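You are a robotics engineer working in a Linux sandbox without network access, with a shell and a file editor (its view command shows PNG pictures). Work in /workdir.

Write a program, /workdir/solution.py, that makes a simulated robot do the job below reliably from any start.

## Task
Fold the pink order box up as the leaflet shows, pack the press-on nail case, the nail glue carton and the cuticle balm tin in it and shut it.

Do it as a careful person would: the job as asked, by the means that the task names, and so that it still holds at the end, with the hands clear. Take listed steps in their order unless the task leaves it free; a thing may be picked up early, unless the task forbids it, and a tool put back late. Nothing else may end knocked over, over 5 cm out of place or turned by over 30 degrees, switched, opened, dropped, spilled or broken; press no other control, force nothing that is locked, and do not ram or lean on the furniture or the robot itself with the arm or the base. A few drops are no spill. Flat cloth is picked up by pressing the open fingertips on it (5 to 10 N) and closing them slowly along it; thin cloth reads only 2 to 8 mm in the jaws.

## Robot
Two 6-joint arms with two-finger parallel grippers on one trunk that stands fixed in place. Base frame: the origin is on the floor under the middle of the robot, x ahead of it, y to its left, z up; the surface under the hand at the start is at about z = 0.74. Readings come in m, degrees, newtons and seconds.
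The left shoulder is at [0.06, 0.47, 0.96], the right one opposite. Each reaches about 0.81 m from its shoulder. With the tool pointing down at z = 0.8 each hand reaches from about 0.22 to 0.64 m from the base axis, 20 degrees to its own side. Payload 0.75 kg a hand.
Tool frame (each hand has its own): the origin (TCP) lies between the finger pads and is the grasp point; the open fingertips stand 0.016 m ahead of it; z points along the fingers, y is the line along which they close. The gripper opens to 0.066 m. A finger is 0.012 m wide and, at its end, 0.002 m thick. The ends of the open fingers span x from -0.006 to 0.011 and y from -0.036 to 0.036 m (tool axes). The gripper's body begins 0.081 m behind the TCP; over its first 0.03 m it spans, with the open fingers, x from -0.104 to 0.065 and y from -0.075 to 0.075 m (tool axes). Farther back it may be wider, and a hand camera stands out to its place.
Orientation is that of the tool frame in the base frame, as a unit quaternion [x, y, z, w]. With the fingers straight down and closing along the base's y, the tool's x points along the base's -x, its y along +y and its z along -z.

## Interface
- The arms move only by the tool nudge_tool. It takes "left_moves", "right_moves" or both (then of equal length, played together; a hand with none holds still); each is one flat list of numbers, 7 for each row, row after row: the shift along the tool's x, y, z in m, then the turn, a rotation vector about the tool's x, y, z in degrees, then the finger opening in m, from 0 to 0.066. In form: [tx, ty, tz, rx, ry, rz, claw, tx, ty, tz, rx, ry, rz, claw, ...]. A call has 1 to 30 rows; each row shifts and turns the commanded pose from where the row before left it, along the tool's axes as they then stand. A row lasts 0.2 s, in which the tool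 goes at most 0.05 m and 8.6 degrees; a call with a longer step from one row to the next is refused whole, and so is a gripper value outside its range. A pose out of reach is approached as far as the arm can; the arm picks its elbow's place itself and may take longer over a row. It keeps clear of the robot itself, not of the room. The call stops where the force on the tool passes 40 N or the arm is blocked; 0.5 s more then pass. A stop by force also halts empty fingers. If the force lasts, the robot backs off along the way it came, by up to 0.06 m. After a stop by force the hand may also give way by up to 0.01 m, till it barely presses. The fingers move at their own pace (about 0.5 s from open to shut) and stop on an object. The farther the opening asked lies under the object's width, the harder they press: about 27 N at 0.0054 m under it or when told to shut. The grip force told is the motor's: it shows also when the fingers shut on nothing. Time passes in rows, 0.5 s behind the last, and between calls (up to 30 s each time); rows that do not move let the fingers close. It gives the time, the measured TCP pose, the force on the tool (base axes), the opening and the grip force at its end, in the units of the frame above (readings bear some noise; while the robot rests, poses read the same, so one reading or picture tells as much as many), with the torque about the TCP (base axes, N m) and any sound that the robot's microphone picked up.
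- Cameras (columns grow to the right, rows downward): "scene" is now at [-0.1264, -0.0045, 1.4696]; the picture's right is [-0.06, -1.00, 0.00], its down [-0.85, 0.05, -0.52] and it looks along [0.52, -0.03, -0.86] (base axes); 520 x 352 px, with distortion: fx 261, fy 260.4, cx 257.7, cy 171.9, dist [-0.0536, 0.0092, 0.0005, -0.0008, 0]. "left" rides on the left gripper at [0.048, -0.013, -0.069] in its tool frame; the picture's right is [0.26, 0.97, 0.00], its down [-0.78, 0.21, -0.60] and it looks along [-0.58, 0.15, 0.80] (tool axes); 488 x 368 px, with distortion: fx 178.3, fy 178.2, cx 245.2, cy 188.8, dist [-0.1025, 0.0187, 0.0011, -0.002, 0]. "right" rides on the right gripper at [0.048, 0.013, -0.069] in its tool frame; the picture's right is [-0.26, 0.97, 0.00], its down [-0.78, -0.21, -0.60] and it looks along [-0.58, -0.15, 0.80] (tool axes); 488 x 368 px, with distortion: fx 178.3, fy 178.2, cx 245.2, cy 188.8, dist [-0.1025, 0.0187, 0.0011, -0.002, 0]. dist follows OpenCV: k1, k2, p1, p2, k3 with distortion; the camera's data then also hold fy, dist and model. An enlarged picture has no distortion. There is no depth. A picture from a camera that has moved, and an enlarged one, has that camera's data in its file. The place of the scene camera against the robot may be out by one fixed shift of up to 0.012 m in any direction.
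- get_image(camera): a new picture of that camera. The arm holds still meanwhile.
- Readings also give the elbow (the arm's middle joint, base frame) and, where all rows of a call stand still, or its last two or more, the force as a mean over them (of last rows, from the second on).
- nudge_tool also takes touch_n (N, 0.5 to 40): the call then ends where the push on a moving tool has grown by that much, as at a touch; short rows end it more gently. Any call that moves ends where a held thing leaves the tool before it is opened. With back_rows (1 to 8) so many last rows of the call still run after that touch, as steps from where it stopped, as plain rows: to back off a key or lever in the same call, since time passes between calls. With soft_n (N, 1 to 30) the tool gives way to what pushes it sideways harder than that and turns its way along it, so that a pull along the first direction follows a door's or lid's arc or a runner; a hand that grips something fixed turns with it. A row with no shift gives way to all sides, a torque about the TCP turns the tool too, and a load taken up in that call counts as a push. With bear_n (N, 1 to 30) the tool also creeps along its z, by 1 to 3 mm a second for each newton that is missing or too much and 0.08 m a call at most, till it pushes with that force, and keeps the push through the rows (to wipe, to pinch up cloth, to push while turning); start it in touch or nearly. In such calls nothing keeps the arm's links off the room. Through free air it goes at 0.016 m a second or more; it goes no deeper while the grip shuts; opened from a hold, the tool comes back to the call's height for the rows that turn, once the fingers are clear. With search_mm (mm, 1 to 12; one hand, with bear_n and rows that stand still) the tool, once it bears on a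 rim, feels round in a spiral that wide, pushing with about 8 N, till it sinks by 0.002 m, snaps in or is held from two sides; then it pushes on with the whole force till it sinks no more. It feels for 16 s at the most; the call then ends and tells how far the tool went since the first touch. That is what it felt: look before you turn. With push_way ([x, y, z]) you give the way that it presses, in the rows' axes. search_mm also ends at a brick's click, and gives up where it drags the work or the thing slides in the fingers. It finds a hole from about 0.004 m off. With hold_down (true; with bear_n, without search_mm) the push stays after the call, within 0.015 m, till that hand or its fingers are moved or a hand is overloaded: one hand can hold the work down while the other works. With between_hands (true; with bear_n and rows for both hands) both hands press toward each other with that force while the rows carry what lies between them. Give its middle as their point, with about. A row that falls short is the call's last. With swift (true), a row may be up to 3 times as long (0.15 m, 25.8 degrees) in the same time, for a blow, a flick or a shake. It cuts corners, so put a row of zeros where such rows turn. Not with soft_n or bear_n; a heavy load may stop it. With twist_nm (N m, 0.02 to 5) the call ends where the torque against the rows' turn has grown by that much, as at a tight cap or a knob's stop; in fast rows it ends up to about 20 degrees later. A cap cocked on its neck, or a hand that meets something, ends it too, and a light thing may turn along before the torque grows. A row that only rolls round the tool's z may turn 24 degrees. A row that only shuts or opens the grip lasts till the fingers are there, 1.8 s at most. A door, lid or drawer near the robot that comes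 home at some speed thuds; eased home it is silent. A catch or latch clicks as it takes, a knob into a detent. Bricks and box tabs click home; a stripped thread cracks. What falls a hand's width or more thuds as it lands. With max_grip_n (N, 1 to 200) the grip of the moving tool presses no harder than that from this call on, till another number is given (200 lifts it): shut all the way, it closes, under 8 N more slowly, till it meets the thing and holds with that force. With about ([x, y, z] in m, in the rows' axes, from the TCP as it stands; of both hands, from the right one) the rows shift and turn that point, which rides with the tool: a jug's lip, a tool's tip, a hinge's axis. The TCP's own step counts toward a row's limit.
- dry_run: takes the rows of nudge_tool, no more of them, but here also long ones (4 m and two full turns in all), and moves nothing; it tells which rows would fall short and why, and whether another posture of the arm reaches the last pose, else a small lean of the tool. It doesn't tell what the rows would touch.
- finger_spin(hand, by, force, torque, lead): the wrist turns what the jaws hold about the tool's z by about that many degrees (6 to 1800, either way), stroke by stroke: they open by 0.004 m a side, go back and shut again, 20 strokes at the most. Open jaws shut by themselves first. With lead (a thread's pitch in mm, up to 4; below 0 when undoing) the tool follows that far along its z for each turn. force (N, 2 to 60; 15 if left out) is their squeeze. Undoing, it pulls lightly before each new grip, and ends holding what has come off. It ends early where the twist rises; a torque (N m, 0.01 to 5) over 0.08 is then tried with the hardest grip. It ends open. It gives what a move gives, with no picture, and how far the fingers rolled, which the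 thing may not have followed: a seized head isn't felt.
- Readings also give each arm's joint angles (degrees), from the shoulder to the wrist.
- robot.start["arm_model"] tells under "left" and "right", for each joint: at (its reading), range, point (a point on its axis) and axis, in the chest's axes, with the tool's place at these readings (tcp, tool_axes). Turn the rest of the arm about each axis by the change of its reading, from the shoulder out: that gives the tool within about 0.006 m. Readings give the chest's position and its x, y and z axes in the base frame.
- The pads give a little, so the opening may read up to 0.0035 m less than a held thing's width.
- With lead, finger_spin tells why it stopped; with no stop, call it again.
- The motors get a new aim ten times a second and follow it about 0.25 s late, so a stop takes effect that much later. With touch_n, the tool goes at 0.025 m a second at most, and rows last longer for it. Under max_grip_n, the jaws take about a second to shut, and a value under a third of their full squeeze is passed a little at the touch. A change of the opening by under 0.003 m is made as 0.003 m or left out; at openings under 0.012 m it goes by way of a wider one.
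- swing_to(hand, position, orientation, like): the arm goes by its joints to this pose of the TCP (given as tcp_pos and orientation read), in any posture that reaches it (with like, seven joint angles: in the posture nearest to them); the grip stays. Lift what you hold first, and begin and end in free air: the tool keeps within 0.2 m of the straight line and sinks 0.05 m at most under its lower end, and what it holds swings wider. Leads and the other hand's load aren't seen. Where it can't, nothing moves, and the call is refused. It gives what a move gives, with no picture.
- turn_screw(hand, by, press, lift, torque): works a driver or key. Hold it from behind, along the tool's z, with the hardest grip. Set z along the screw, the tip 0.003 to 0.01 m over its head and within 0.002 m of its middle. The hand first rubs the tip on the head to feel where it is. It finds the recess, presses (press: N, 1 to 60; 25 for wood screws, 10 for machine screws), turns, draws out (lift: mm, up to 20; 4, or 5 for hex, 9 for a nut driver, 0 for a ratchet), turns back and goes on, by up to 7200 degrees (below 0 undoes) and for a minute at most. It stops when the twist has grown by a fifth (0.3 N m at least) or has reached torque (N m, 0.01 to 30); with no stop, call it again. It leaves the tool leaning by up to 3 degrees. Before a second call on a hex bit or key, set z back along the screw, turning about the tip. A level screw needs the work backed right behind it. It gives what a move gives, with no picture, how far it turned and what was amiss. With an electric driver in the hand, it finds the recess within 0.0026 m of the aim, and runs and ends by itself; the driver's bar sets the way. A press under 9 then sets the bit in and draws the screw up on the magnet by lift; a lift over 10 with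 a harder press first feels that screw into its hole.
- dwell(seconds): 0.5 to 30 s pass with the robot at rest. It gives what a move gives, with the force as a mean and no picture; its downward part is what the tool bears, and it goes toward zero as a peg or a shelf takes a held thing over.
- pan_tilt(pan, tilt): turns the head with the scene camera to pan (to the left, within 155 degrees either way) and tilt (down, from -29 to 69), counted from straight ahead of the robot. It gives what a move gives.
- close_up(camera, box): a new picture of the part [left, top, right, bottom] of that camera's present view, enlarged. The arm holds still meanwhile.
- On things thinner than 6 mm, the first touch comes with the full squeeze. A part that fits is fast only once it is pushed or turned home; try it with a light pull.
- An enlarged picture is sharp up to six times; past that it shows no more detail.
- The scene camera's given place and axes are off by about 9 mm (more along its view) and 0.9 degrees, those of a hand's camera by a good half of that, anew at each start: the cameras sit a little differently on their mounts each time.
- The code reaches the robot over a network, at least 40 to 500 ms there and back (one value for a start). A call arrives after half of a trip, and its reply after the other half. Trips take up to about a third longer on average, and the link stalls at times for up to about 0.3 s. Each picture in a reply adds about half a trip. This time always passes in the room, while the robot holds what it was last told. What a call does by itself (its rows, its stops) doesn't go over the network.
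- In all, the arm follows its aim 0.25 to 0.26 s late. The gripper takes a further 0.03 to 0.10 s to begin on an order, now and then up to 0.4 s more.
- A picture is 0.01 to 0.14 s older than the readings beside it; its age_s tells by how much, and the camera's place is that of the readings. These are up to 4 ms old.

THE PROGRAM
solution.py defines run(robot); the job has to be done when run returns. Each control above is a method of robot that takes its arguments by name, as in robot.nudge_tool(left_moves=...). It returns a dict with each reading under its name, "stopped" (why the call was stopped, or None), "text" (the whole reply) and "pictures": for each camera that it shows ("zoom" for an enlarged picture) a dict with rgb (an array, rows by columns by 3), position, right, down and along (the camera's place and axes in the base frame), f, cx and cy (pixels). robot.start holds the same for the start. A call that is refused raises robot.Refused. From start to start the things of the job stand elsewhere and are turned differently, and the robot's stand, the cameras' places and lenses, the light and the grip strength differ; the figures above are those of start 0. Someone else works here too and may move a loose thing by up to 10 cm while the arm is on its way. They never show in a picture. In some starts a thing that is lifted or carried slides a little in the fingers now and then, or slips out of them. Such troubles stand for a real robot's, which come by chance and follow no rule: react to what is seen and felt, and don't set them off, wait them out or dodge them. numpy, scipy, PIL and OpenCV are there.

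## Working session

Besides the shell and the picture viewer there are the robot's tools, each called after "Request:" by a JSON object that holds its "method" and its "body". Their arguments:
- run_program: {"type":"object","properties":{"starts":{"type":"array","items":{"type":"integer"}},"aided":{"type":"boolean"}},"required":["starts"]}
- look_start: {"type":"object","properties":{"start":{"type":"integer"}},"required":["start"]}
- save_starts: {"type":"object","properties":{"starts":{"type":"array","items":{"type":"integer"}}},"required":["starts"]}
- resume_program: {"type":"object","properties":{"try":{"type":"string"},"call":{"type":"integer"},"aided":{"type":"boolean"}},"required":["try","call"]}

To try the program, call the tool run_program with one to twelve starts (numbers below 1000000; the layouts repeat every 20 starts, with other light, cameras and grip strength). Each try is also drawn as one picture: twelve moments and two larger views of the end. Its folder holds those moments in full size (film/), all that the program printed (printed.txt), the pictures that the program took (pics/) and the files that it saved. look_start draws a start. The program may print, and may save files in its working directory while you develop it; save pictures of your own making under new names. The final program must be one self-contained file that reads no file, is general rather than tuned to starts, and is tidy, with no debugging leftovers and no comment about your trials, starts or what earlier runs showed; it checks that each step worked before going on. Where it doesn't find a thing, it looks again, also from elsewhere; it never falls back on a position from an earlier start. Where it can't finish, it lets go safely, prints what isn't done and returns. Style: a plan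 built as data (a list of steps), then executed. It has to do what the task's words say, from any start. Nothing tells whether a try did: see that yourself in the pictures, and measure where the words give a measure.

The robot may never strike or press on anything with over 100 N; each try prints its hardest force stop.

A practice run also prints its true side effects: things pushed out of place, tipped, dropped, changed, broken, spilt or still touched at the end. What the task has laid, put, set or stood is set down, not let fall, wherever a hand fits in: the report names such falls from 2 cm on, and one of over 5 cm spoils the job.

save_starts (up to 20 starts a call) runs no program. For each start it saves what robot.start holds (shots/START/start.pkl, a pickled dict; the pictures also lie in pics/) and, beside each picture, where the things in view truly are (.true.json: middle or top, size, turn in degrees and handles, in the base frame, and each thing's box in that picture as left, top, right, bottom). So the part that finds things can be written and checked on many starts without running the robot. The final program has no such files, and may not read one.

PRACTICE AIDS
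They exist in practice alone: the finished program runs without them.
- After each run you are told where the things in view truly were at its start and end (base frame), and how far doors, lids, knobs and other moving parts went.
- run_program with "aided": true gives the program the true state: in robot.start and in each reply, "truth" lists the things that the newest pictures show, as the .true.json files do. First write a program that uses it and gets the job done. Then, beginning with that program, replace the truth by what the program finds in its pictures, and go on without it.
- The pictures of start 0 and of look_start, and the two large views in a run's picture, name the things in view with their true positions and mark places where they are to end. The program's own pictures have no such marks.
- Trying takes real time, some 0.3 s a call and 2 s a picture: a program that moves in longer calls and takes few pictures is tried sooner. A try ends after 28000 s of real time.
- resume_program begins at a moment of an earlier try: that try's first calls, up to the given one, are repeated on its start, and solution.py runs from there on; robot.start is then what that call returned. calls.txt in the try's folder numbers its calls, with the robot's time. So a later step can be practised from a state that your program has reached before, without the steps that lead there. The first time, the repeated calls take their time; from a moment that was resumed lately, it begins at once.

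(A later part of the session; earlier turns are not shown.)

```bash
cd /workdir && cat dev/vision.py dev/job.py
```

```text
# ---------------------------------------------------------------- the blank

CARD = 3.0
SIDE_X, WALL_Y, EAR_Y, WALL = 81.5, 66.6, 63.2, 47.1


def _panels():
    """name: (parent, point on the crease, crease axis, outline, which outline edges are cut), all lying flat."""
    def both(half):
        return half + [(-x, y) for x, y in half[::-1]]

    panels = {
        "base": (None, (0, 0), (1, 0), both([(81.5, -66.6), (81.5, 66.6)]), "----"),
        "front": ("base", (0, -66.6), (-1, 0), both([(81.5, -113.6), (81.5, -66.6)]), "c-c-"),
        "top": ("front", (0, -113.6), (-1, 0), both([(78.6, -120.4), (78.6, -113.6)]), "c-c-"),
        "inner": ("top", (0, -120.4), (-1, 0),
                  both([(27, -163.8), (29, -166.9), (60, -166.9), (62, -163.8), (76.1, -163.8), (78.6, -120.4)]), "ccccc-cccccc"),
        "back": ("base", (0, 66.6), (1, 0), both([(81.5, 66.6), (81.5, 113.7)]), "c-c-"),
        "lid": ("back", (0, 113.7), (1, 0), both([(77, 113.7), (77, 236.5)]), "----"),
        "flap": ("lid", (0, 236.5), (1, 0), both([(71.2, 236.5), (60.8, 274.9)]), "ccc-")}
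    for hand, s in (("left", -1), ("right", 1)):
        for name, parent, at, axis, outline, cuts in (
                ("side", "base", (81.5, 0), (0, -s), [(81.5, -63.2), (128.7, -63.2), (128.7, 63.2), (81.5, 63.2)], "-c--"),
                ("front ear", hand + " side", (0, -63.2), (-1, 0),
                 [(83.2, -121.8), (117, -121.8), (126.8, -101), (126.8, -63.2), (83.2, -63.2)], "ccc-c"),
                ("back ear", hand + " side", (0, 63.2), (1, 0),
                 [(83.2, 63.2), (126.6, 63.2), (126.6, 98), (117, 116.5), (83.2, 116.5)], "-cccc"),
                ("wing", "lid", (77, 0), (0, -s),
                 [(77, 119), (87, 122.5), (97, 131.6), (108, 148), (115.6, 163), (115.6, 215.2), (77, 229.3)], "cccccc-")):
            panels[f"{hand} {name}"] = (parent, (s * at[0], at[1]), axis, [(s * x, y) for x, y in outline], cuts)
    return panels


PANELS = _panels()
CREASES = [name for name in PANELS if name != "base"]


def panel_poses(angles):
    """For each panel the motion that takes it from the flat blank to where it is."""
    poses = {"base": np.eye(4)}
    for name in CREASES:
        parent, at, axis = PANELS[name][:3]
        R = rot_vec(np.array([*axis, 0.0]) * angles.get(name, 0.0))
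        at = np.array([*at, CARD / 2])
        poses[name] = poses[parent] @ pose(at - R @ at, R)
    return poses


def edge_samples(name, step, kinds="c"):
    """Points along a panel's edges, with the outward normal of each."""
    outline, cuts = np.array(PANELS[name][3], float), PANELS[name][4]
    points, normals = [], []
    for a, b, cut in zip(outline, np.roll(outline, -1, 0), cuts):
        length = np.linalg.norm(b - a)
        if cut not in kinds or length < 8:
            continue
        along = (b - a) / length
        normal = np.array([along[1], -along[0]])
        normal *= np.sign(normal @ (a - outline.mean(0)))
        count = max(1, int((length - 4) / step))
        for u in (np.arange(count) + 0.5) / count:
            points.append([*(a + along * (2 + u * (length - 4))), CARD])
            normals.append([*normal, 0])
    return np.array(points).reshape(-1, 3), np.array(normals).reshape(-1, 3)


def in_blank(points):
    found = np.zeros(len(points), bool)
    for panel in PANELS.values():
        outline = np.array(panel[3], np.float32)
        found |= [cv2.pointPolygonTest(outline, (float(x), float(y)), False) >= 0 for x, y in points[:, :2]]
    return found


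def _flat_outline():
    points, normals = (np.vstack(part) for part in zip(*(edge_samples(name, 6) for name in PANELS)))
    free = ~(in_blank(points + 4 * normals) | in_blank(points + 9 * normals))
    return points[free], normals[free]


FLAT_POINTS, FLAT_NORMALS = _flat_outline()


def on_table(x, y, yaw):
    return pose([x, y, TABLE_Z], rot_z(yaw))


# ---------------------------------------------------------------- pictures

class Picture:
    """One picture with its lens. Camera poses have x to the right, y down and z along the view."""

    def __init__(self, data):
        self.rgb = np.asarray(data["rgb"])
        self.focal = np.array([data["f"], data.get("fy", data["f"])], float)
        self.centre = np.array([data["cx"], data["cy"]], float)
        self.dist = np.array(data.get("dist", np.zeros(5)), float)
        axes = np.stack([data["right"], data["down"], data["along"]], 1)
        self.given = pose(np.array(data["position"]) * 1000, Rotation.from_matrix(axes).as_matrix())
        self.camera = self.given

    @property
    def grey(self):
        return self.rgb.astype(np.float32).mean(2)

    @property
    def magenta(self):
        return self.rgb.astype(np.float32) @ np.array([1, -2, 1], np.float32)

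    def project(self, points, camera=None):
        """Pixels of the points, and which of them lie in the picture."""
        d = carry(inverse(self.camera if camera is None else camera), points)
        x, y = np.moveaxis(d[..., :2] / np.maximum(d[..., 2:], 0.1), -1, 0)
        k1, k2, p1, p2, _ = self.dist
        r2 = x * x + y * y
        gain = 1 + k1 * np.minimum(r2, 4) + k2 * np.minimum(r2, 4) ** 2
        uv = np.stack([x * gain + 2 * p1 * x * y + p2 * (r2 + 2 * x * x), y * gain + p1 * (r2 + 2 * y * y) + 2 * p2 * x * y], -1)
        uv = uv * self.focal + self.centre
        size = np.array(self.rgb.shape[1::-1])
        return uv, (d[..., 2] > 10) & (r2 < 4) & np.all((uv > 3) & (uv < size - 4), -1)

    def top_view(self, xs, ys, z, frame=np.eye(4)):
        """The level plane at height z of the frame, as an array [x, y]; black where it is not in the picture."""
        X, Y = np.meshgrid(xs, ys, indexing="ij")
        uv, seen = self.project(carry(frame, np.stack([X, Y, np.full(X.shape, float(z))], -1)))
        uv = np.clip(uv, -9, 9999).astype(np.float32)
        return cv2.remap(self.rgb, uv[..., 0], uv[..., 1], cv2.INTER_LINEAR).astype(np.float32) * seen[..., None]

    def profiles(self, layers, points, along, outward, reach):
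        """Cuts through the layers across the picture of each edge point, at half-pixel steps."""
        uv, seen = self.project(points)
        t = self.project(points + 0.5 * along)[0] - uv
        t /= np.linalg.norm(t, axis=1)[:, None] + 1e-9
        n = np.stack([t[:, 1], -t[:, 0]], 1)
        n *= np.where(np.sum((self.project(points + 0.5 * outward)[0] - uv) * n, 1) < 0, -1, 1)[:, None]
        steps = np.arange(-reach - 4, reach + 4.01, 0.5)
        grid = uv[:, None, None] + steps[:, None, None] * n[:, None, None] + np.array([-1.5, 0, 1.5])[:, None] * t[:, None, None]
        cuts = [map_coordinates(layer, [grid[..., 1], grid[..., 0]], order=1, mode="nearest").mean(2) for layer in layers]
        return uv, n, seen, cuts


def shifted(cuts, by):
    return cuts[:, 8 + by:cuts.shape[1] - 8 + by]


def drop(cuts):
    return shifted(cuts, -2) - shifted(cuts, 2) + 0.5 * (shifted(cuts, -1) - shifted(cuts, 1))


def best_step(score, allowed):
    """Offset in pixels and height of the highest allowed peak of each row."""
    peak = np.zeros_like(allowed)
    peak[:, 1:-1] = (score[:, 1:-1] >= score[:, :-2]) & (score[:, 1:-1] >= score[:, 2:])
    height = np.where(peak & allowed, score, 0)
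    rows, k = np.arange(len(score)), np.clip(height.argmax(1), 1, score.shape[1] - 2)
    a, b, c = score[rows, k - 1], score[rows, k], score[rows, k + 1]
    fine = np.clip(0.5 * (a - c) / np.minimum(a - 2 * b + c, -1e-3), -1, 1)
    return (k + fine - (score.shape[1] - 1) / 2) / 2, height.max(1)


def pink_edges(picture, points, outward, reach):
    """Where pink ends against something that is not the robot, near each point of a flat outline."""
    uv, n, seen, (m, v) = picture.profiles((picture.magenta, picture.grey), points, np.cross(outward, [0, 0, 1]), outward, reach)
    inside = shifted(m, -6)
    allowed = (shifted(v, 8) > 0.35 * shifted(v, -8)) & (inside > 0.1 * shifted(v, -6)) & (inside > 15) & (shifted(m, 6) < 0.45 * inside)
    offset, height = best_step(drop(m), allowed)
    return seen & (height > 12), uv + offset[:, None] * n, n


def pink_mask(view):
    grey = view.mean(2)
    return (view @ np.array([1, -2, 1], np.float32) > np.minimum(0.18 * grey, 22)) & (grey > 60) & (view[..., 0] > view[..., 2])


def find_flat_blank(picture, near=None):
    """Rough place of the flat blank and the share of it that was seen, by trying its outline at every turn."""
    step, half = 4.0, 76
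    if near is None:
        xs, ys, yaws = np.arange(-200, 1100, step), np.arange(-950, 950, step), np.arange(-180, 180, 3.0)
    else:
        around = np.arange(-half - 14, half + 15) * step
        xs, ys, yaws = near[0] + around, near[1] + around, near[2] + np.arange(-8, 9, 2.0)
    view = picture.top_view(xs, ys, TABLE_Z + CARD)
    votes = np.where(pink_mask(view), 1, np.where(view.mean(2) > 70, -1, 0)).astype(np.float32)
    place, share = near, 0.0
    for yaw in yaws:
        shape = np.zeros((2 * half + 1,) * 2, np.uint8)
        for panel in PANELS.values():
            corners = np.array(panel[3]) @ rot_z(yaw)[:2, :2].T / step + half
            cv2.fillPoly(shape, [np.round(corners[:, ::-1] * 16).astype(np.int32)], 1, shift=4)
        rim = cv2.dilate(shape, np.ones((9, 9), np.uint8)) - shape
        score = cv2.matchTemplate(votes, shape.astype(np.float32) - rim, cv2.TM_CCORR)
        i, j = np.unravel_index(score.argmax(), score.shape)
        if score[i, j] / shape.sum() > share:
            place, share = np.array([xs[i + half], ys[j + half], yaw]), score[i, j] / shape.sum()
    return place, share


# ---------------------------------------------------------------- calibration

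FINGER = np.array([[-0.9, -0.15, 15.5], [9.0, -0.15, 15.5], [-0.9, 1.3, 15.5], [9.0, 1.3, 15.5],
                   [-11.9, 2.9, -15], [15.3, 2.9, -15], [-11.9, 14.05, -15], [15.3, 14.05, -15]])


def finger_edges(picture, mount, gap, reach):
    """The outline of both fingertips in a hand's picture: tool points, where they are seen and the normals there."""
    points, along, outward = [], [], []
    for side in (-1, 1):
        corners = (FINGER + [0, gap / 2, 0]) * [1, side, 1]
        d = carry(inverse(mount), corners)
        hull = list(cv2.convexHull((1000 * d[:, :2] / d[:, 2:]).astype(np.float32), returnPoints=False).ravel())
        for a, b in zip(hull, hull[1:] + hull[:1]):
            if (a, b).count(5) or min(a, b) >= 4 or abs(a - b) == 2:
                continue
            for u in np.linspace(0.15, 0.85, 8 if max(a, b) >= 4 else 3):
                points.append(corners[a] + u * (corners[b] - corners[a]))
                along.append((corners[b] - corners[a]) / 30)
                outward.append((points[-1] - corners.mean(0)) / 10)
    points, camera = np.array(points), picture.camera
    picture.camera = mount
    uv, n, seen, (v,) = picture.profiles((picture.grey,), points, np.array(along), np.array(outward), reach)
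    picture.camera = camera
    offset, height = best_step(-drop(v), (shifted(v, -6) < 0.6 * shifted(v, 6)) & (shifted(v, 6) > 60))
    found = seen & (height > 30)
    return points[found], (uv + offset[:, None] * n)[found], n[found]


def robust_fit(residuals, start, scale):
    return least_squares(residuals, start, loss="soft_l1" if scale > 1 else "cauchy", f_scale=scale, max_nfev=25, x_scale="jac").x


def place_camera(picture, place, reaches=(14, 10, 6, 3, 2)):
    """Refine a picture's camera pose against the flat blank; returns the edges that agree with it."""
    blank = on_table(*place)
    picture.camera = blank @ inverse(on_table(*find_flat_blank(picture, place)[0])) @ picture.camera
    points, outward = carry(blank, FLAT_POINTS), FLAT_NORMALS @ blank[:3, :3].T
    first, x = picture.camera, np.zeros(6)
    for reach in reaches:
        found, seen_at, n = pink_edges(picture, points, outward, reach)

        def misses(x):
            return np.sum((picture.project(points[found], nudged(first, x))[0] - seen_at[found]) * n[found], 1)

        x = robust_fit(lambda x: np.r_[misses(x), x / [10, 10, 10, 3, 3, 3]], x, max(0.4, reach / 8))
        picture.camera = nudged(first, x)
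    keep = np.abs(misses(x)) < 1
    return FLAT_POINTS[found][keep], seen_at[found][keep], n[found][keep]


def calibrate(arms, place, scene_views, hand_views):
    """Fit the blank's place, the joint offsets and all camera mounts to the views of the flat blank.

    scene_views holds (picture, edges), hand_views (hand, joints, picture, edges, finger edges).
    Returns the blank's place, the scene camera's correction and the median miss of each hand view in pixels."""
    spread = np.r_[[30, 30, 5], [7, 7, 12, 0.6, 0.6, 0.6], np.tile([1, 0.7, 0.7, 2.5, 1.5, 3, 6, 6, 8, 0.35, 0.35, 0.35], 2)]
    part = {"left": slice(9, 21), "right": slice(21, 33)}

    def across(picture, camera, points, seen_at, n):
        return np.sum((picture.project(points, camera)[0] - seen_at) * n, 1)

    def misses(x):
        blank = on_table(*(place + x[:3]))
        out = [across(picture, nudged(picture.given, x[3:9]), carry(blank, edges[0]), *edges[1:]) for picture, edges in scene_views]
        for k, (name, q, picture, edges, fingers) in enumerate(hand_views):
            own = x[part[name]]
            mount = nudged(CAMERA_MOUNT[name], own[6:])
            camera = arms[name].fk(q + own[:6] + x[33 + 6 * k:39 + 6 * k]) @ mount
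            out.append(np.r_[across(picture, camera, carry(blank, edges[0]), *edges[1:]), across(picture, mount, *fingers)])
        return out

    spread = np.r_[spread, np.tile([0.06, 0.1, 0.1, 0.15, 0.15, 0.15], len(hand_views))]
    x = np.zeros(len(spread))
    for scale in (6, 3, 1, 0.5, 0.5):
        r = np.concatenate(misses(x))
        J = np.stack([(np.concatenate(misses(x + 0.01 * e)) - r) / 0.01 for e in np.eye(len(x))], 1)
        weight = 1 / (1 + (r / scale) ** 2) if scale < 6 else np.ones(len(r))
        x -= np.linalg.solve(J.T @ (J * weight[:, None]) + np.diag(spread ** -2.0), J.T @ (r * weight) + x / spread ** 2)
    for name, arm in arms.items():
        arm.offset, arm.mount = x[part[name]][:6], nudged(CAMERA_MOUNT[name], x[part[name]][6:])
    return place + x[:3], x[3:9], x[33:].reshape(-1, 6), [np.median(np.abs(r)) for r in misses(x)]
# ---------------------------------------------------------------- the job

PARK = {"left": pose([300, 400, 1010], aim(0, 0)), "right": pose([290, -400, 1020], aim(0, 0))}
CRUISE_Z = 900.0


class Job:
    def __init__(self, robot):
        self.rig = Rig(robot)
        self.place = None
        self.angles = dict.fromkeys(CREASES, 0.0)
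        self.scene_fix = np.zeros(6)

    @property
    def box(self):
        return on_table(*self.place)

    def scene(self, box=None):
        robot = self.rig.robot
        reply = robot.get_image(camera="scene") if box is None else robot.close_up(camera="scene", box=[int(v) for v in box])
        picture = Picture(next(iter(reply["pictures"].values())))
        picture.camera = nudged(picture.given, self.scene_fix)
        return picture

    def zoom_on(self, points, margin=6):
        uv = self.overview.project(points)[0]
        size = np.array(self.overview.rgb.shape[1::-1])
        span = min(1.0, np.max((np.ptp(uv, axis=0) + 2 * margin) / size))
        half = max(span, 1 / 6) * size / 2
        middle = np.clip((uv.min(0) + uv.max(0)) / 2, half, size - half)
        return self.scene(np.round(np.r_[middle - half, middle + half]))

    def hand_picture(self, name):
        arm = self.rig.arms[name]
        picture = Picture(self.rig.robot.get_image(camera=name)["pictures"][name])
        picture.camera = arm.tool @ arm.mount
        return picture

    def park(self, name):
        arm = self.rig.arms[name]
        self.rig.move(name, [PARK[name]], OPEN, speed=220, by_joints=True)

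    def find_blank(self):
        for name in HANDS:
            self.park(name)
            self.rig.read(self.rig.robot.swing_to(hand=name, position=list(PARK[name][:3, 3] / 1000), orientation=[0, 1, 0, 0]))
            arm = self.rig.arms[name]
            arm.told, arm.goal, arm.lead = PARK[name], arm.ik(PARK[name]), np.zeros(6)
        self.rig.robot.pan_tilt(pan=0, tilt=56)
        self.overview = self.scene()
        self.place, share = find_flat_blank(self.overview)

    def survey_poses(self, name, count=6):
        """Poses over the blank that tell most about the arm's errors."""
        arm, rng = self.rig.arms[name], np.random.default_rng(0)
        lens = Picture(self.rig.robot.start["pictures"][name])
        points = carry(self.box, FLAT_POINTS[::3])
        choices = []
        for _ in range(6000):
            q = np.r_[0, 0, 0, rng.uniform(-50, 50), rng.uniform(25, 110), rng.uniform(-130, 130)]
            wrist = carry(self.box, rng.uniform([-300, -300, 150], [300, 200, 340]))
            q[:3] = arm.ik(pose(wrist + [0, 0, WRIST_TO_TCP]))[:3]
            T = arm.fk(q)
            hand = carry(T, hand_points(OPEN))
            if arm.slack(q) < 4 or hand[:, 2].min() < TABLE_Z + 60 or plate_gap(hand) < 35 or T[2, 2] > -0.5:
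                continue
            if carry(inverse(self.box), hand)[:, 1].max() > 230:
                continue
            uv, seen = lens.project(points, T @ arm.mount)
            seen &= (uv[:, 1] < 0.5 * lens.rgb.shape[0]) | (np.abs(uv[:, 0] - lens.centre[0]) < 50)
            if seen.mean() > 0.45 and np.linalg.norm(T[:3, 3] - self.box[:3, 3]) < 260:
                J = [inverse(T) @ arm.fk(q + e) for e in np.eye(6)]
                J = np.array([np.r_[d[:3, 3], 3 * turn_of(d[:3, :3])] for d in J]).T
                J = np.hstack([J, np.eye(6)[:, 3:] * 3, np.vstack([T[:2, :3].T, np.zeros((3, 2))])])
                choices.append((q, seen.mean() * J.T @ J))
            if len(choices) == 150:
                break
        known, chosen = np.eye(11), []
        for _ in range(min(count, len(choices))):
            q, gain = choices.pop(int(np.argmax([np.linalg.slogdet(known + gain)[1] for _, gain in choices])))
            known = known + gain
            chosen.append(q)
        return [arm.fk(q) for q in sorted(chosen, key=lambda q: q[5])]

    def hop(self, name, T, opening=None, height=CRUISE_Z):
        arm = self.rig.arms[name]
        qa, qb = arm.goal + arm.offset, arm.ik(T)
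        way = []
        for t in (0.25, 0.5, 0.75):
            M = arm.fk(qa + (qb - qa) * t)
            M[2, 3] += max(0, TABLE_Z + 70 - carry(M, hand_points(OPEN))[:, 2].min())
            way.append(M if arm.slack(arm.joints_for(M)) > 0 else arm.fk(qa + (qb - qa) * t))
        return self.rig.move(name, way + [T], opening, speed=220, by_joints=True, rest=2)

    def calibrate(self):
        close = self.zoom_on(carry(self.box, FLAT_POINTS))
        scene_views = [(close, place_camera(close, self.place))]
        hand_views = []
        for name in HANDS:
            arm = self.rig.arms[name]
            for k, T in enumerate(self.survey_poses(name)):
                self.hop(name, T, (OPEN, 45.0)[k % 2])
                self.rig.read(self.rig.robot.dwell(seconds=1.0))
                picture = self.hand_picture(name)
                hand_views.append((name, arm.q, arm.gap, picture, place_camera(picture, self.place)))
            self.hop(name, PARK[name], OPEN)
        place = self.place
        for reach in (0, 5, 2):
            views = [(name, q, picture, edges, finger_edges(picture, self.rig.arms[name].mount, gap, reach or 20) if reach else (np.zeros((0, 3)), np.zeros((0, 2)), np.zeros((0, 2))))
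                     for name, q, gap, picture, edges in hand_views]
            self.place, self.scene_fix, play, misses = calibrate(self.rig.arms, place, scene_views, views)
            print('cal', reach, self.place, self.scene_fix, np.array(misses))
            for arm in self.rig.arms.values(): print('   ', arm.offset, arm.mount[:3, 3], turn_of(inverse(CAMERA_MOUNT[arm.name])[:3, :3] @ arm.mount[:3, :3]))
        print([(len(v[3][0]), len(v[4][0])) for v in views]); print('play rms', play.std(0))
        self.overview.camera = nudged(self.overview.given, self.scene_fix)
```

```bash
cd /workdir && cat dev/moves.py
```

```text
# ---------------------------------------------------------------- a hand at work

UP = np.array([0.0, 0.0, 1.0])
HOLD_FORCE = 18.0


def cos(a):
    return np.cos(np.radians(a))


def sin(a):
    return np.sin(np.radians(a))


def jaws(heading, roll=0.0, pitch=0.0):
    """Fingers down, closing along the heading; roll lifts the finger on the heading's side."""
    return rot_z(heading) @ rot_y(-roll) @ rot_x(pitch) @ np.array([[0, 1, 0], [1, 0, 0], [0, 0, -1.0]])


def rear_tip(R, opening, flip):
    """In the tool's axes: the lowest point of the tip of the finger that is not on the heading's side."""
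    return np.array([4 - np.clip(R[2, 0] * 100, -5, 5), (opening / 2 + 0.6) * (1 if flip else -1), 15.5])


def tool_pose(point, R, opening, flip):
    R = R @ rot_z(180 * flip)
    return pose(point - R @ rear_tip(R, opening, flip), R)


class Hand:
    """An arm that works on the box. A waypoint is (fingertip, jaws, opening[, push]), all in the box's axes."""

    def __init__(self, job, name, flip, holder=None):
        self.job, self.rig, self.name, self.arm, self.flip, self.holder = job, job.rig, name, job.rig.arms[name], flip, holder

    def pose(self, waypoint):
        return self.job.box @ tool_pose(*waypoint[:3], self.flip)

    @property
    def tip(self):
        T = inverse(self.job.box) @ self.arm.tool
        return carry(T, rear_tip(T, self.arm.gap, self.flip))

    def hop(self, waypoint):
        self.job.hop(self.name, self.pose(waypoint), waypoint[2])

    def go(self, waypoints, speed=60.0, rest=0, extra=np.zeros(3), settle=False):
        """Through the waypoints; the holding hand meanwhile takes up half of the sideways push."""
        axes, arm = self.job.box[:3, :3], self.arm
        arm.tip = rear_tip(np.eye(3), waypoints[0][2], self.flip)
        pushes = [axes @ w[3] if len(w) > 3 else np.zeros(3) for w in waypoints]
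        track = self.rig.track(self.name, [(self.pose(w), w[2], push + axes @ extra) for w, push in zip(waypoints, pushes)], speed)
        tracks = {self.name: track}
        if self.holder:
            other = self.rig.arms[self.holder]
            goal = other.brace - 0.5 * pushes[-1] * [1, 1, 0]
            tracks[self.holder] = [(other.goal, other.opening, other.push + (goal - other.push) * (k + 1) / len(track)) for k in range(len(track))]
        if not self.rig.play(tracks, rest):
            raise Trouble(f"the {self.name} hand was stopped")
        if settle:
            self.rig.settle(self.name)

    def follow(self, waypoints, most=14.0):
        """Along the waypoints against a load: the push is raised until the fingertip keeps up."""
        extra = 0.0
        self.go(waypoints[:1], rest=1)
        for before, waypoint in zip(waypoints, waypoints[1:]):
            way = (waypoint[0] - before[0]) / np.linalg.norm(waypoint[0] - before[0])
            for _ in range(4):
                self.go([waypoint], speed=30, extra=extra * way)
                miss = waypoint[0] - self.tip
                if DEBUG: print('      ', waypoint[0].round(), 'lag %.1f' % (miss @ way), 'extra %.1f' % extra, 'off', -miss.round(1), 'grip', self.rig.reply[self.name + '_grasp_force'], 'F %.0f' % np.linalg.norm(self.arm.force))
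                if np.linalg.norm(miss) > 20:
                    raise Trouble(f"the {self.name} finger slipped or stuck")
                extra = np.clip(extra + 0.7 * (miss @ way) / self.arm.give(self.job.box[:3, :3] @ way), -6, most)
                if miss @ way < (1 if waypoint is waypoints[-1] else 4):
                    break


class Crease:
    """A panel that lies flat, seen in the plane across its crease."""

    def __init__(self, at, heading, length, stiffness):
        self.heading, self.length, self.stiffness = heading, length, stiffness
        self.out, self.at = rot_z(heading)[:, 0], np.array([*at, CARD / 2])

    def along(self, angle):
        return self.out * cos(angle) + UP * sin(angle)

    def across(self, angle):
        return self.along(angle + 90)

    def torque(self, angle):
        return self.stiffness * min(angle, 8.4 + 0.4 * angle)

    def jaws(self, pitch, roll=2.4):
        return jaws(self.heading + 180, roll, pitch)

    def beside(self, pitch, height=0.0):
        """The finger on the table, just outside the edge."""
        return self.at + (self.length + 7) * self.out + (height - 1.3) * UP, self.jaws(pitch), OPEN

    def on_edge(self, pitch, angle, squeeze):
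        point = self.at + (self.length + 0.6) * self.along(angle) - 1.2 * self.across(angle)
        return point, self.jaws(pitch), 58.0, self.torque(angle) / self.length * self.across(angle) - squeeze * self.along(0.8 * angle)

    def behind(self, pitch, angle, overlap=10.0):
        """The finger outside the panel, reaching that far below its edge."""
        roll = np.interp(angle, [20, 70], [2.4, 10])
        lean = min(roll + 5.7, 90 - angle)
        edge = self.at + self.length * self.along(angle) - 2 * self.across(angle)
        point = edge - min(overlap, (edge[2] - 1.5) / max(cos(lean), 0.1)) * self.along(90 - lean)
        lever = np.interp(angle, [60, 85], [self.length, self.length - overlap])
        push = self.torque(angle) / lever * self.across(angle) - np.interp(angle, [30, 60], [4, 1]) * self.along(angle)
        return point, self.jaws(pitch, roll), float(np.interp(angle, [45, 90], [58, 36])), push

    def moved(self, by):
        other = copy.copy(self)
        other.at = self.at + by
        return other

    def lift(self, hand, pitch, top=42, squeeze=11.0):
        """Raise the edge by friction until the crease takes a set; returns the crease where it was felt to be."""
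        hand.go([self.beside(pitch, 8)], settle=True)
        hand.go([(*self.beside(pitch), -6 * UP)], speed=30, rest=1)
        felt = self.moved((hand.tip - self.beside(pitch)[0])[2] * UP)
        point, R, opening, push = felt.on_edge(pitch, 0, squeeze)
        hand.go([(point, R, opening, push - 2 * UP)], speed=30, rest=3)
        felt = felt.moved(np.clip((hand.tip - point) @ self.out, -6, 6) * self.out)
        hand.follow([felt.on_edge(pitch, angle, squeeze) for angle in np.linspace(0, top, 7)])
        hand.go([felt.on_edge(pitch, share * top, 3) for share in (0.8, 0.6)] + [(felt.at + (self.length + 8) * self.along(0.45 * top), R, OPEN)])
        return felt

    def sweep(self, hand, pitch, first, top, wait):
        """Push the raised panel over to the top angle, keep it there and let it come back."""
        hand.go([self.beside(pitch, 2.5) if first < 22 else self.behind(pitch, first - 14)[:3]], settle=True)
        hand.follow([self.behind(pitch, angle) for angle in np.linspace(first, top, int((top - first) / 10) + 2)])
        hand.rig.dwell(wait)
        if DEBUG: peek(hand.job, hand.name)
        back = [(*self.behind(pitch, angle)[:2], 36.0) for angle in np.arange(top - 10, 0.6 * top - 30, -10)]
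        hand.go(back + [(back[-1][0] + 10 * self.out + 60 * UP, *back[-1][1:])])
```

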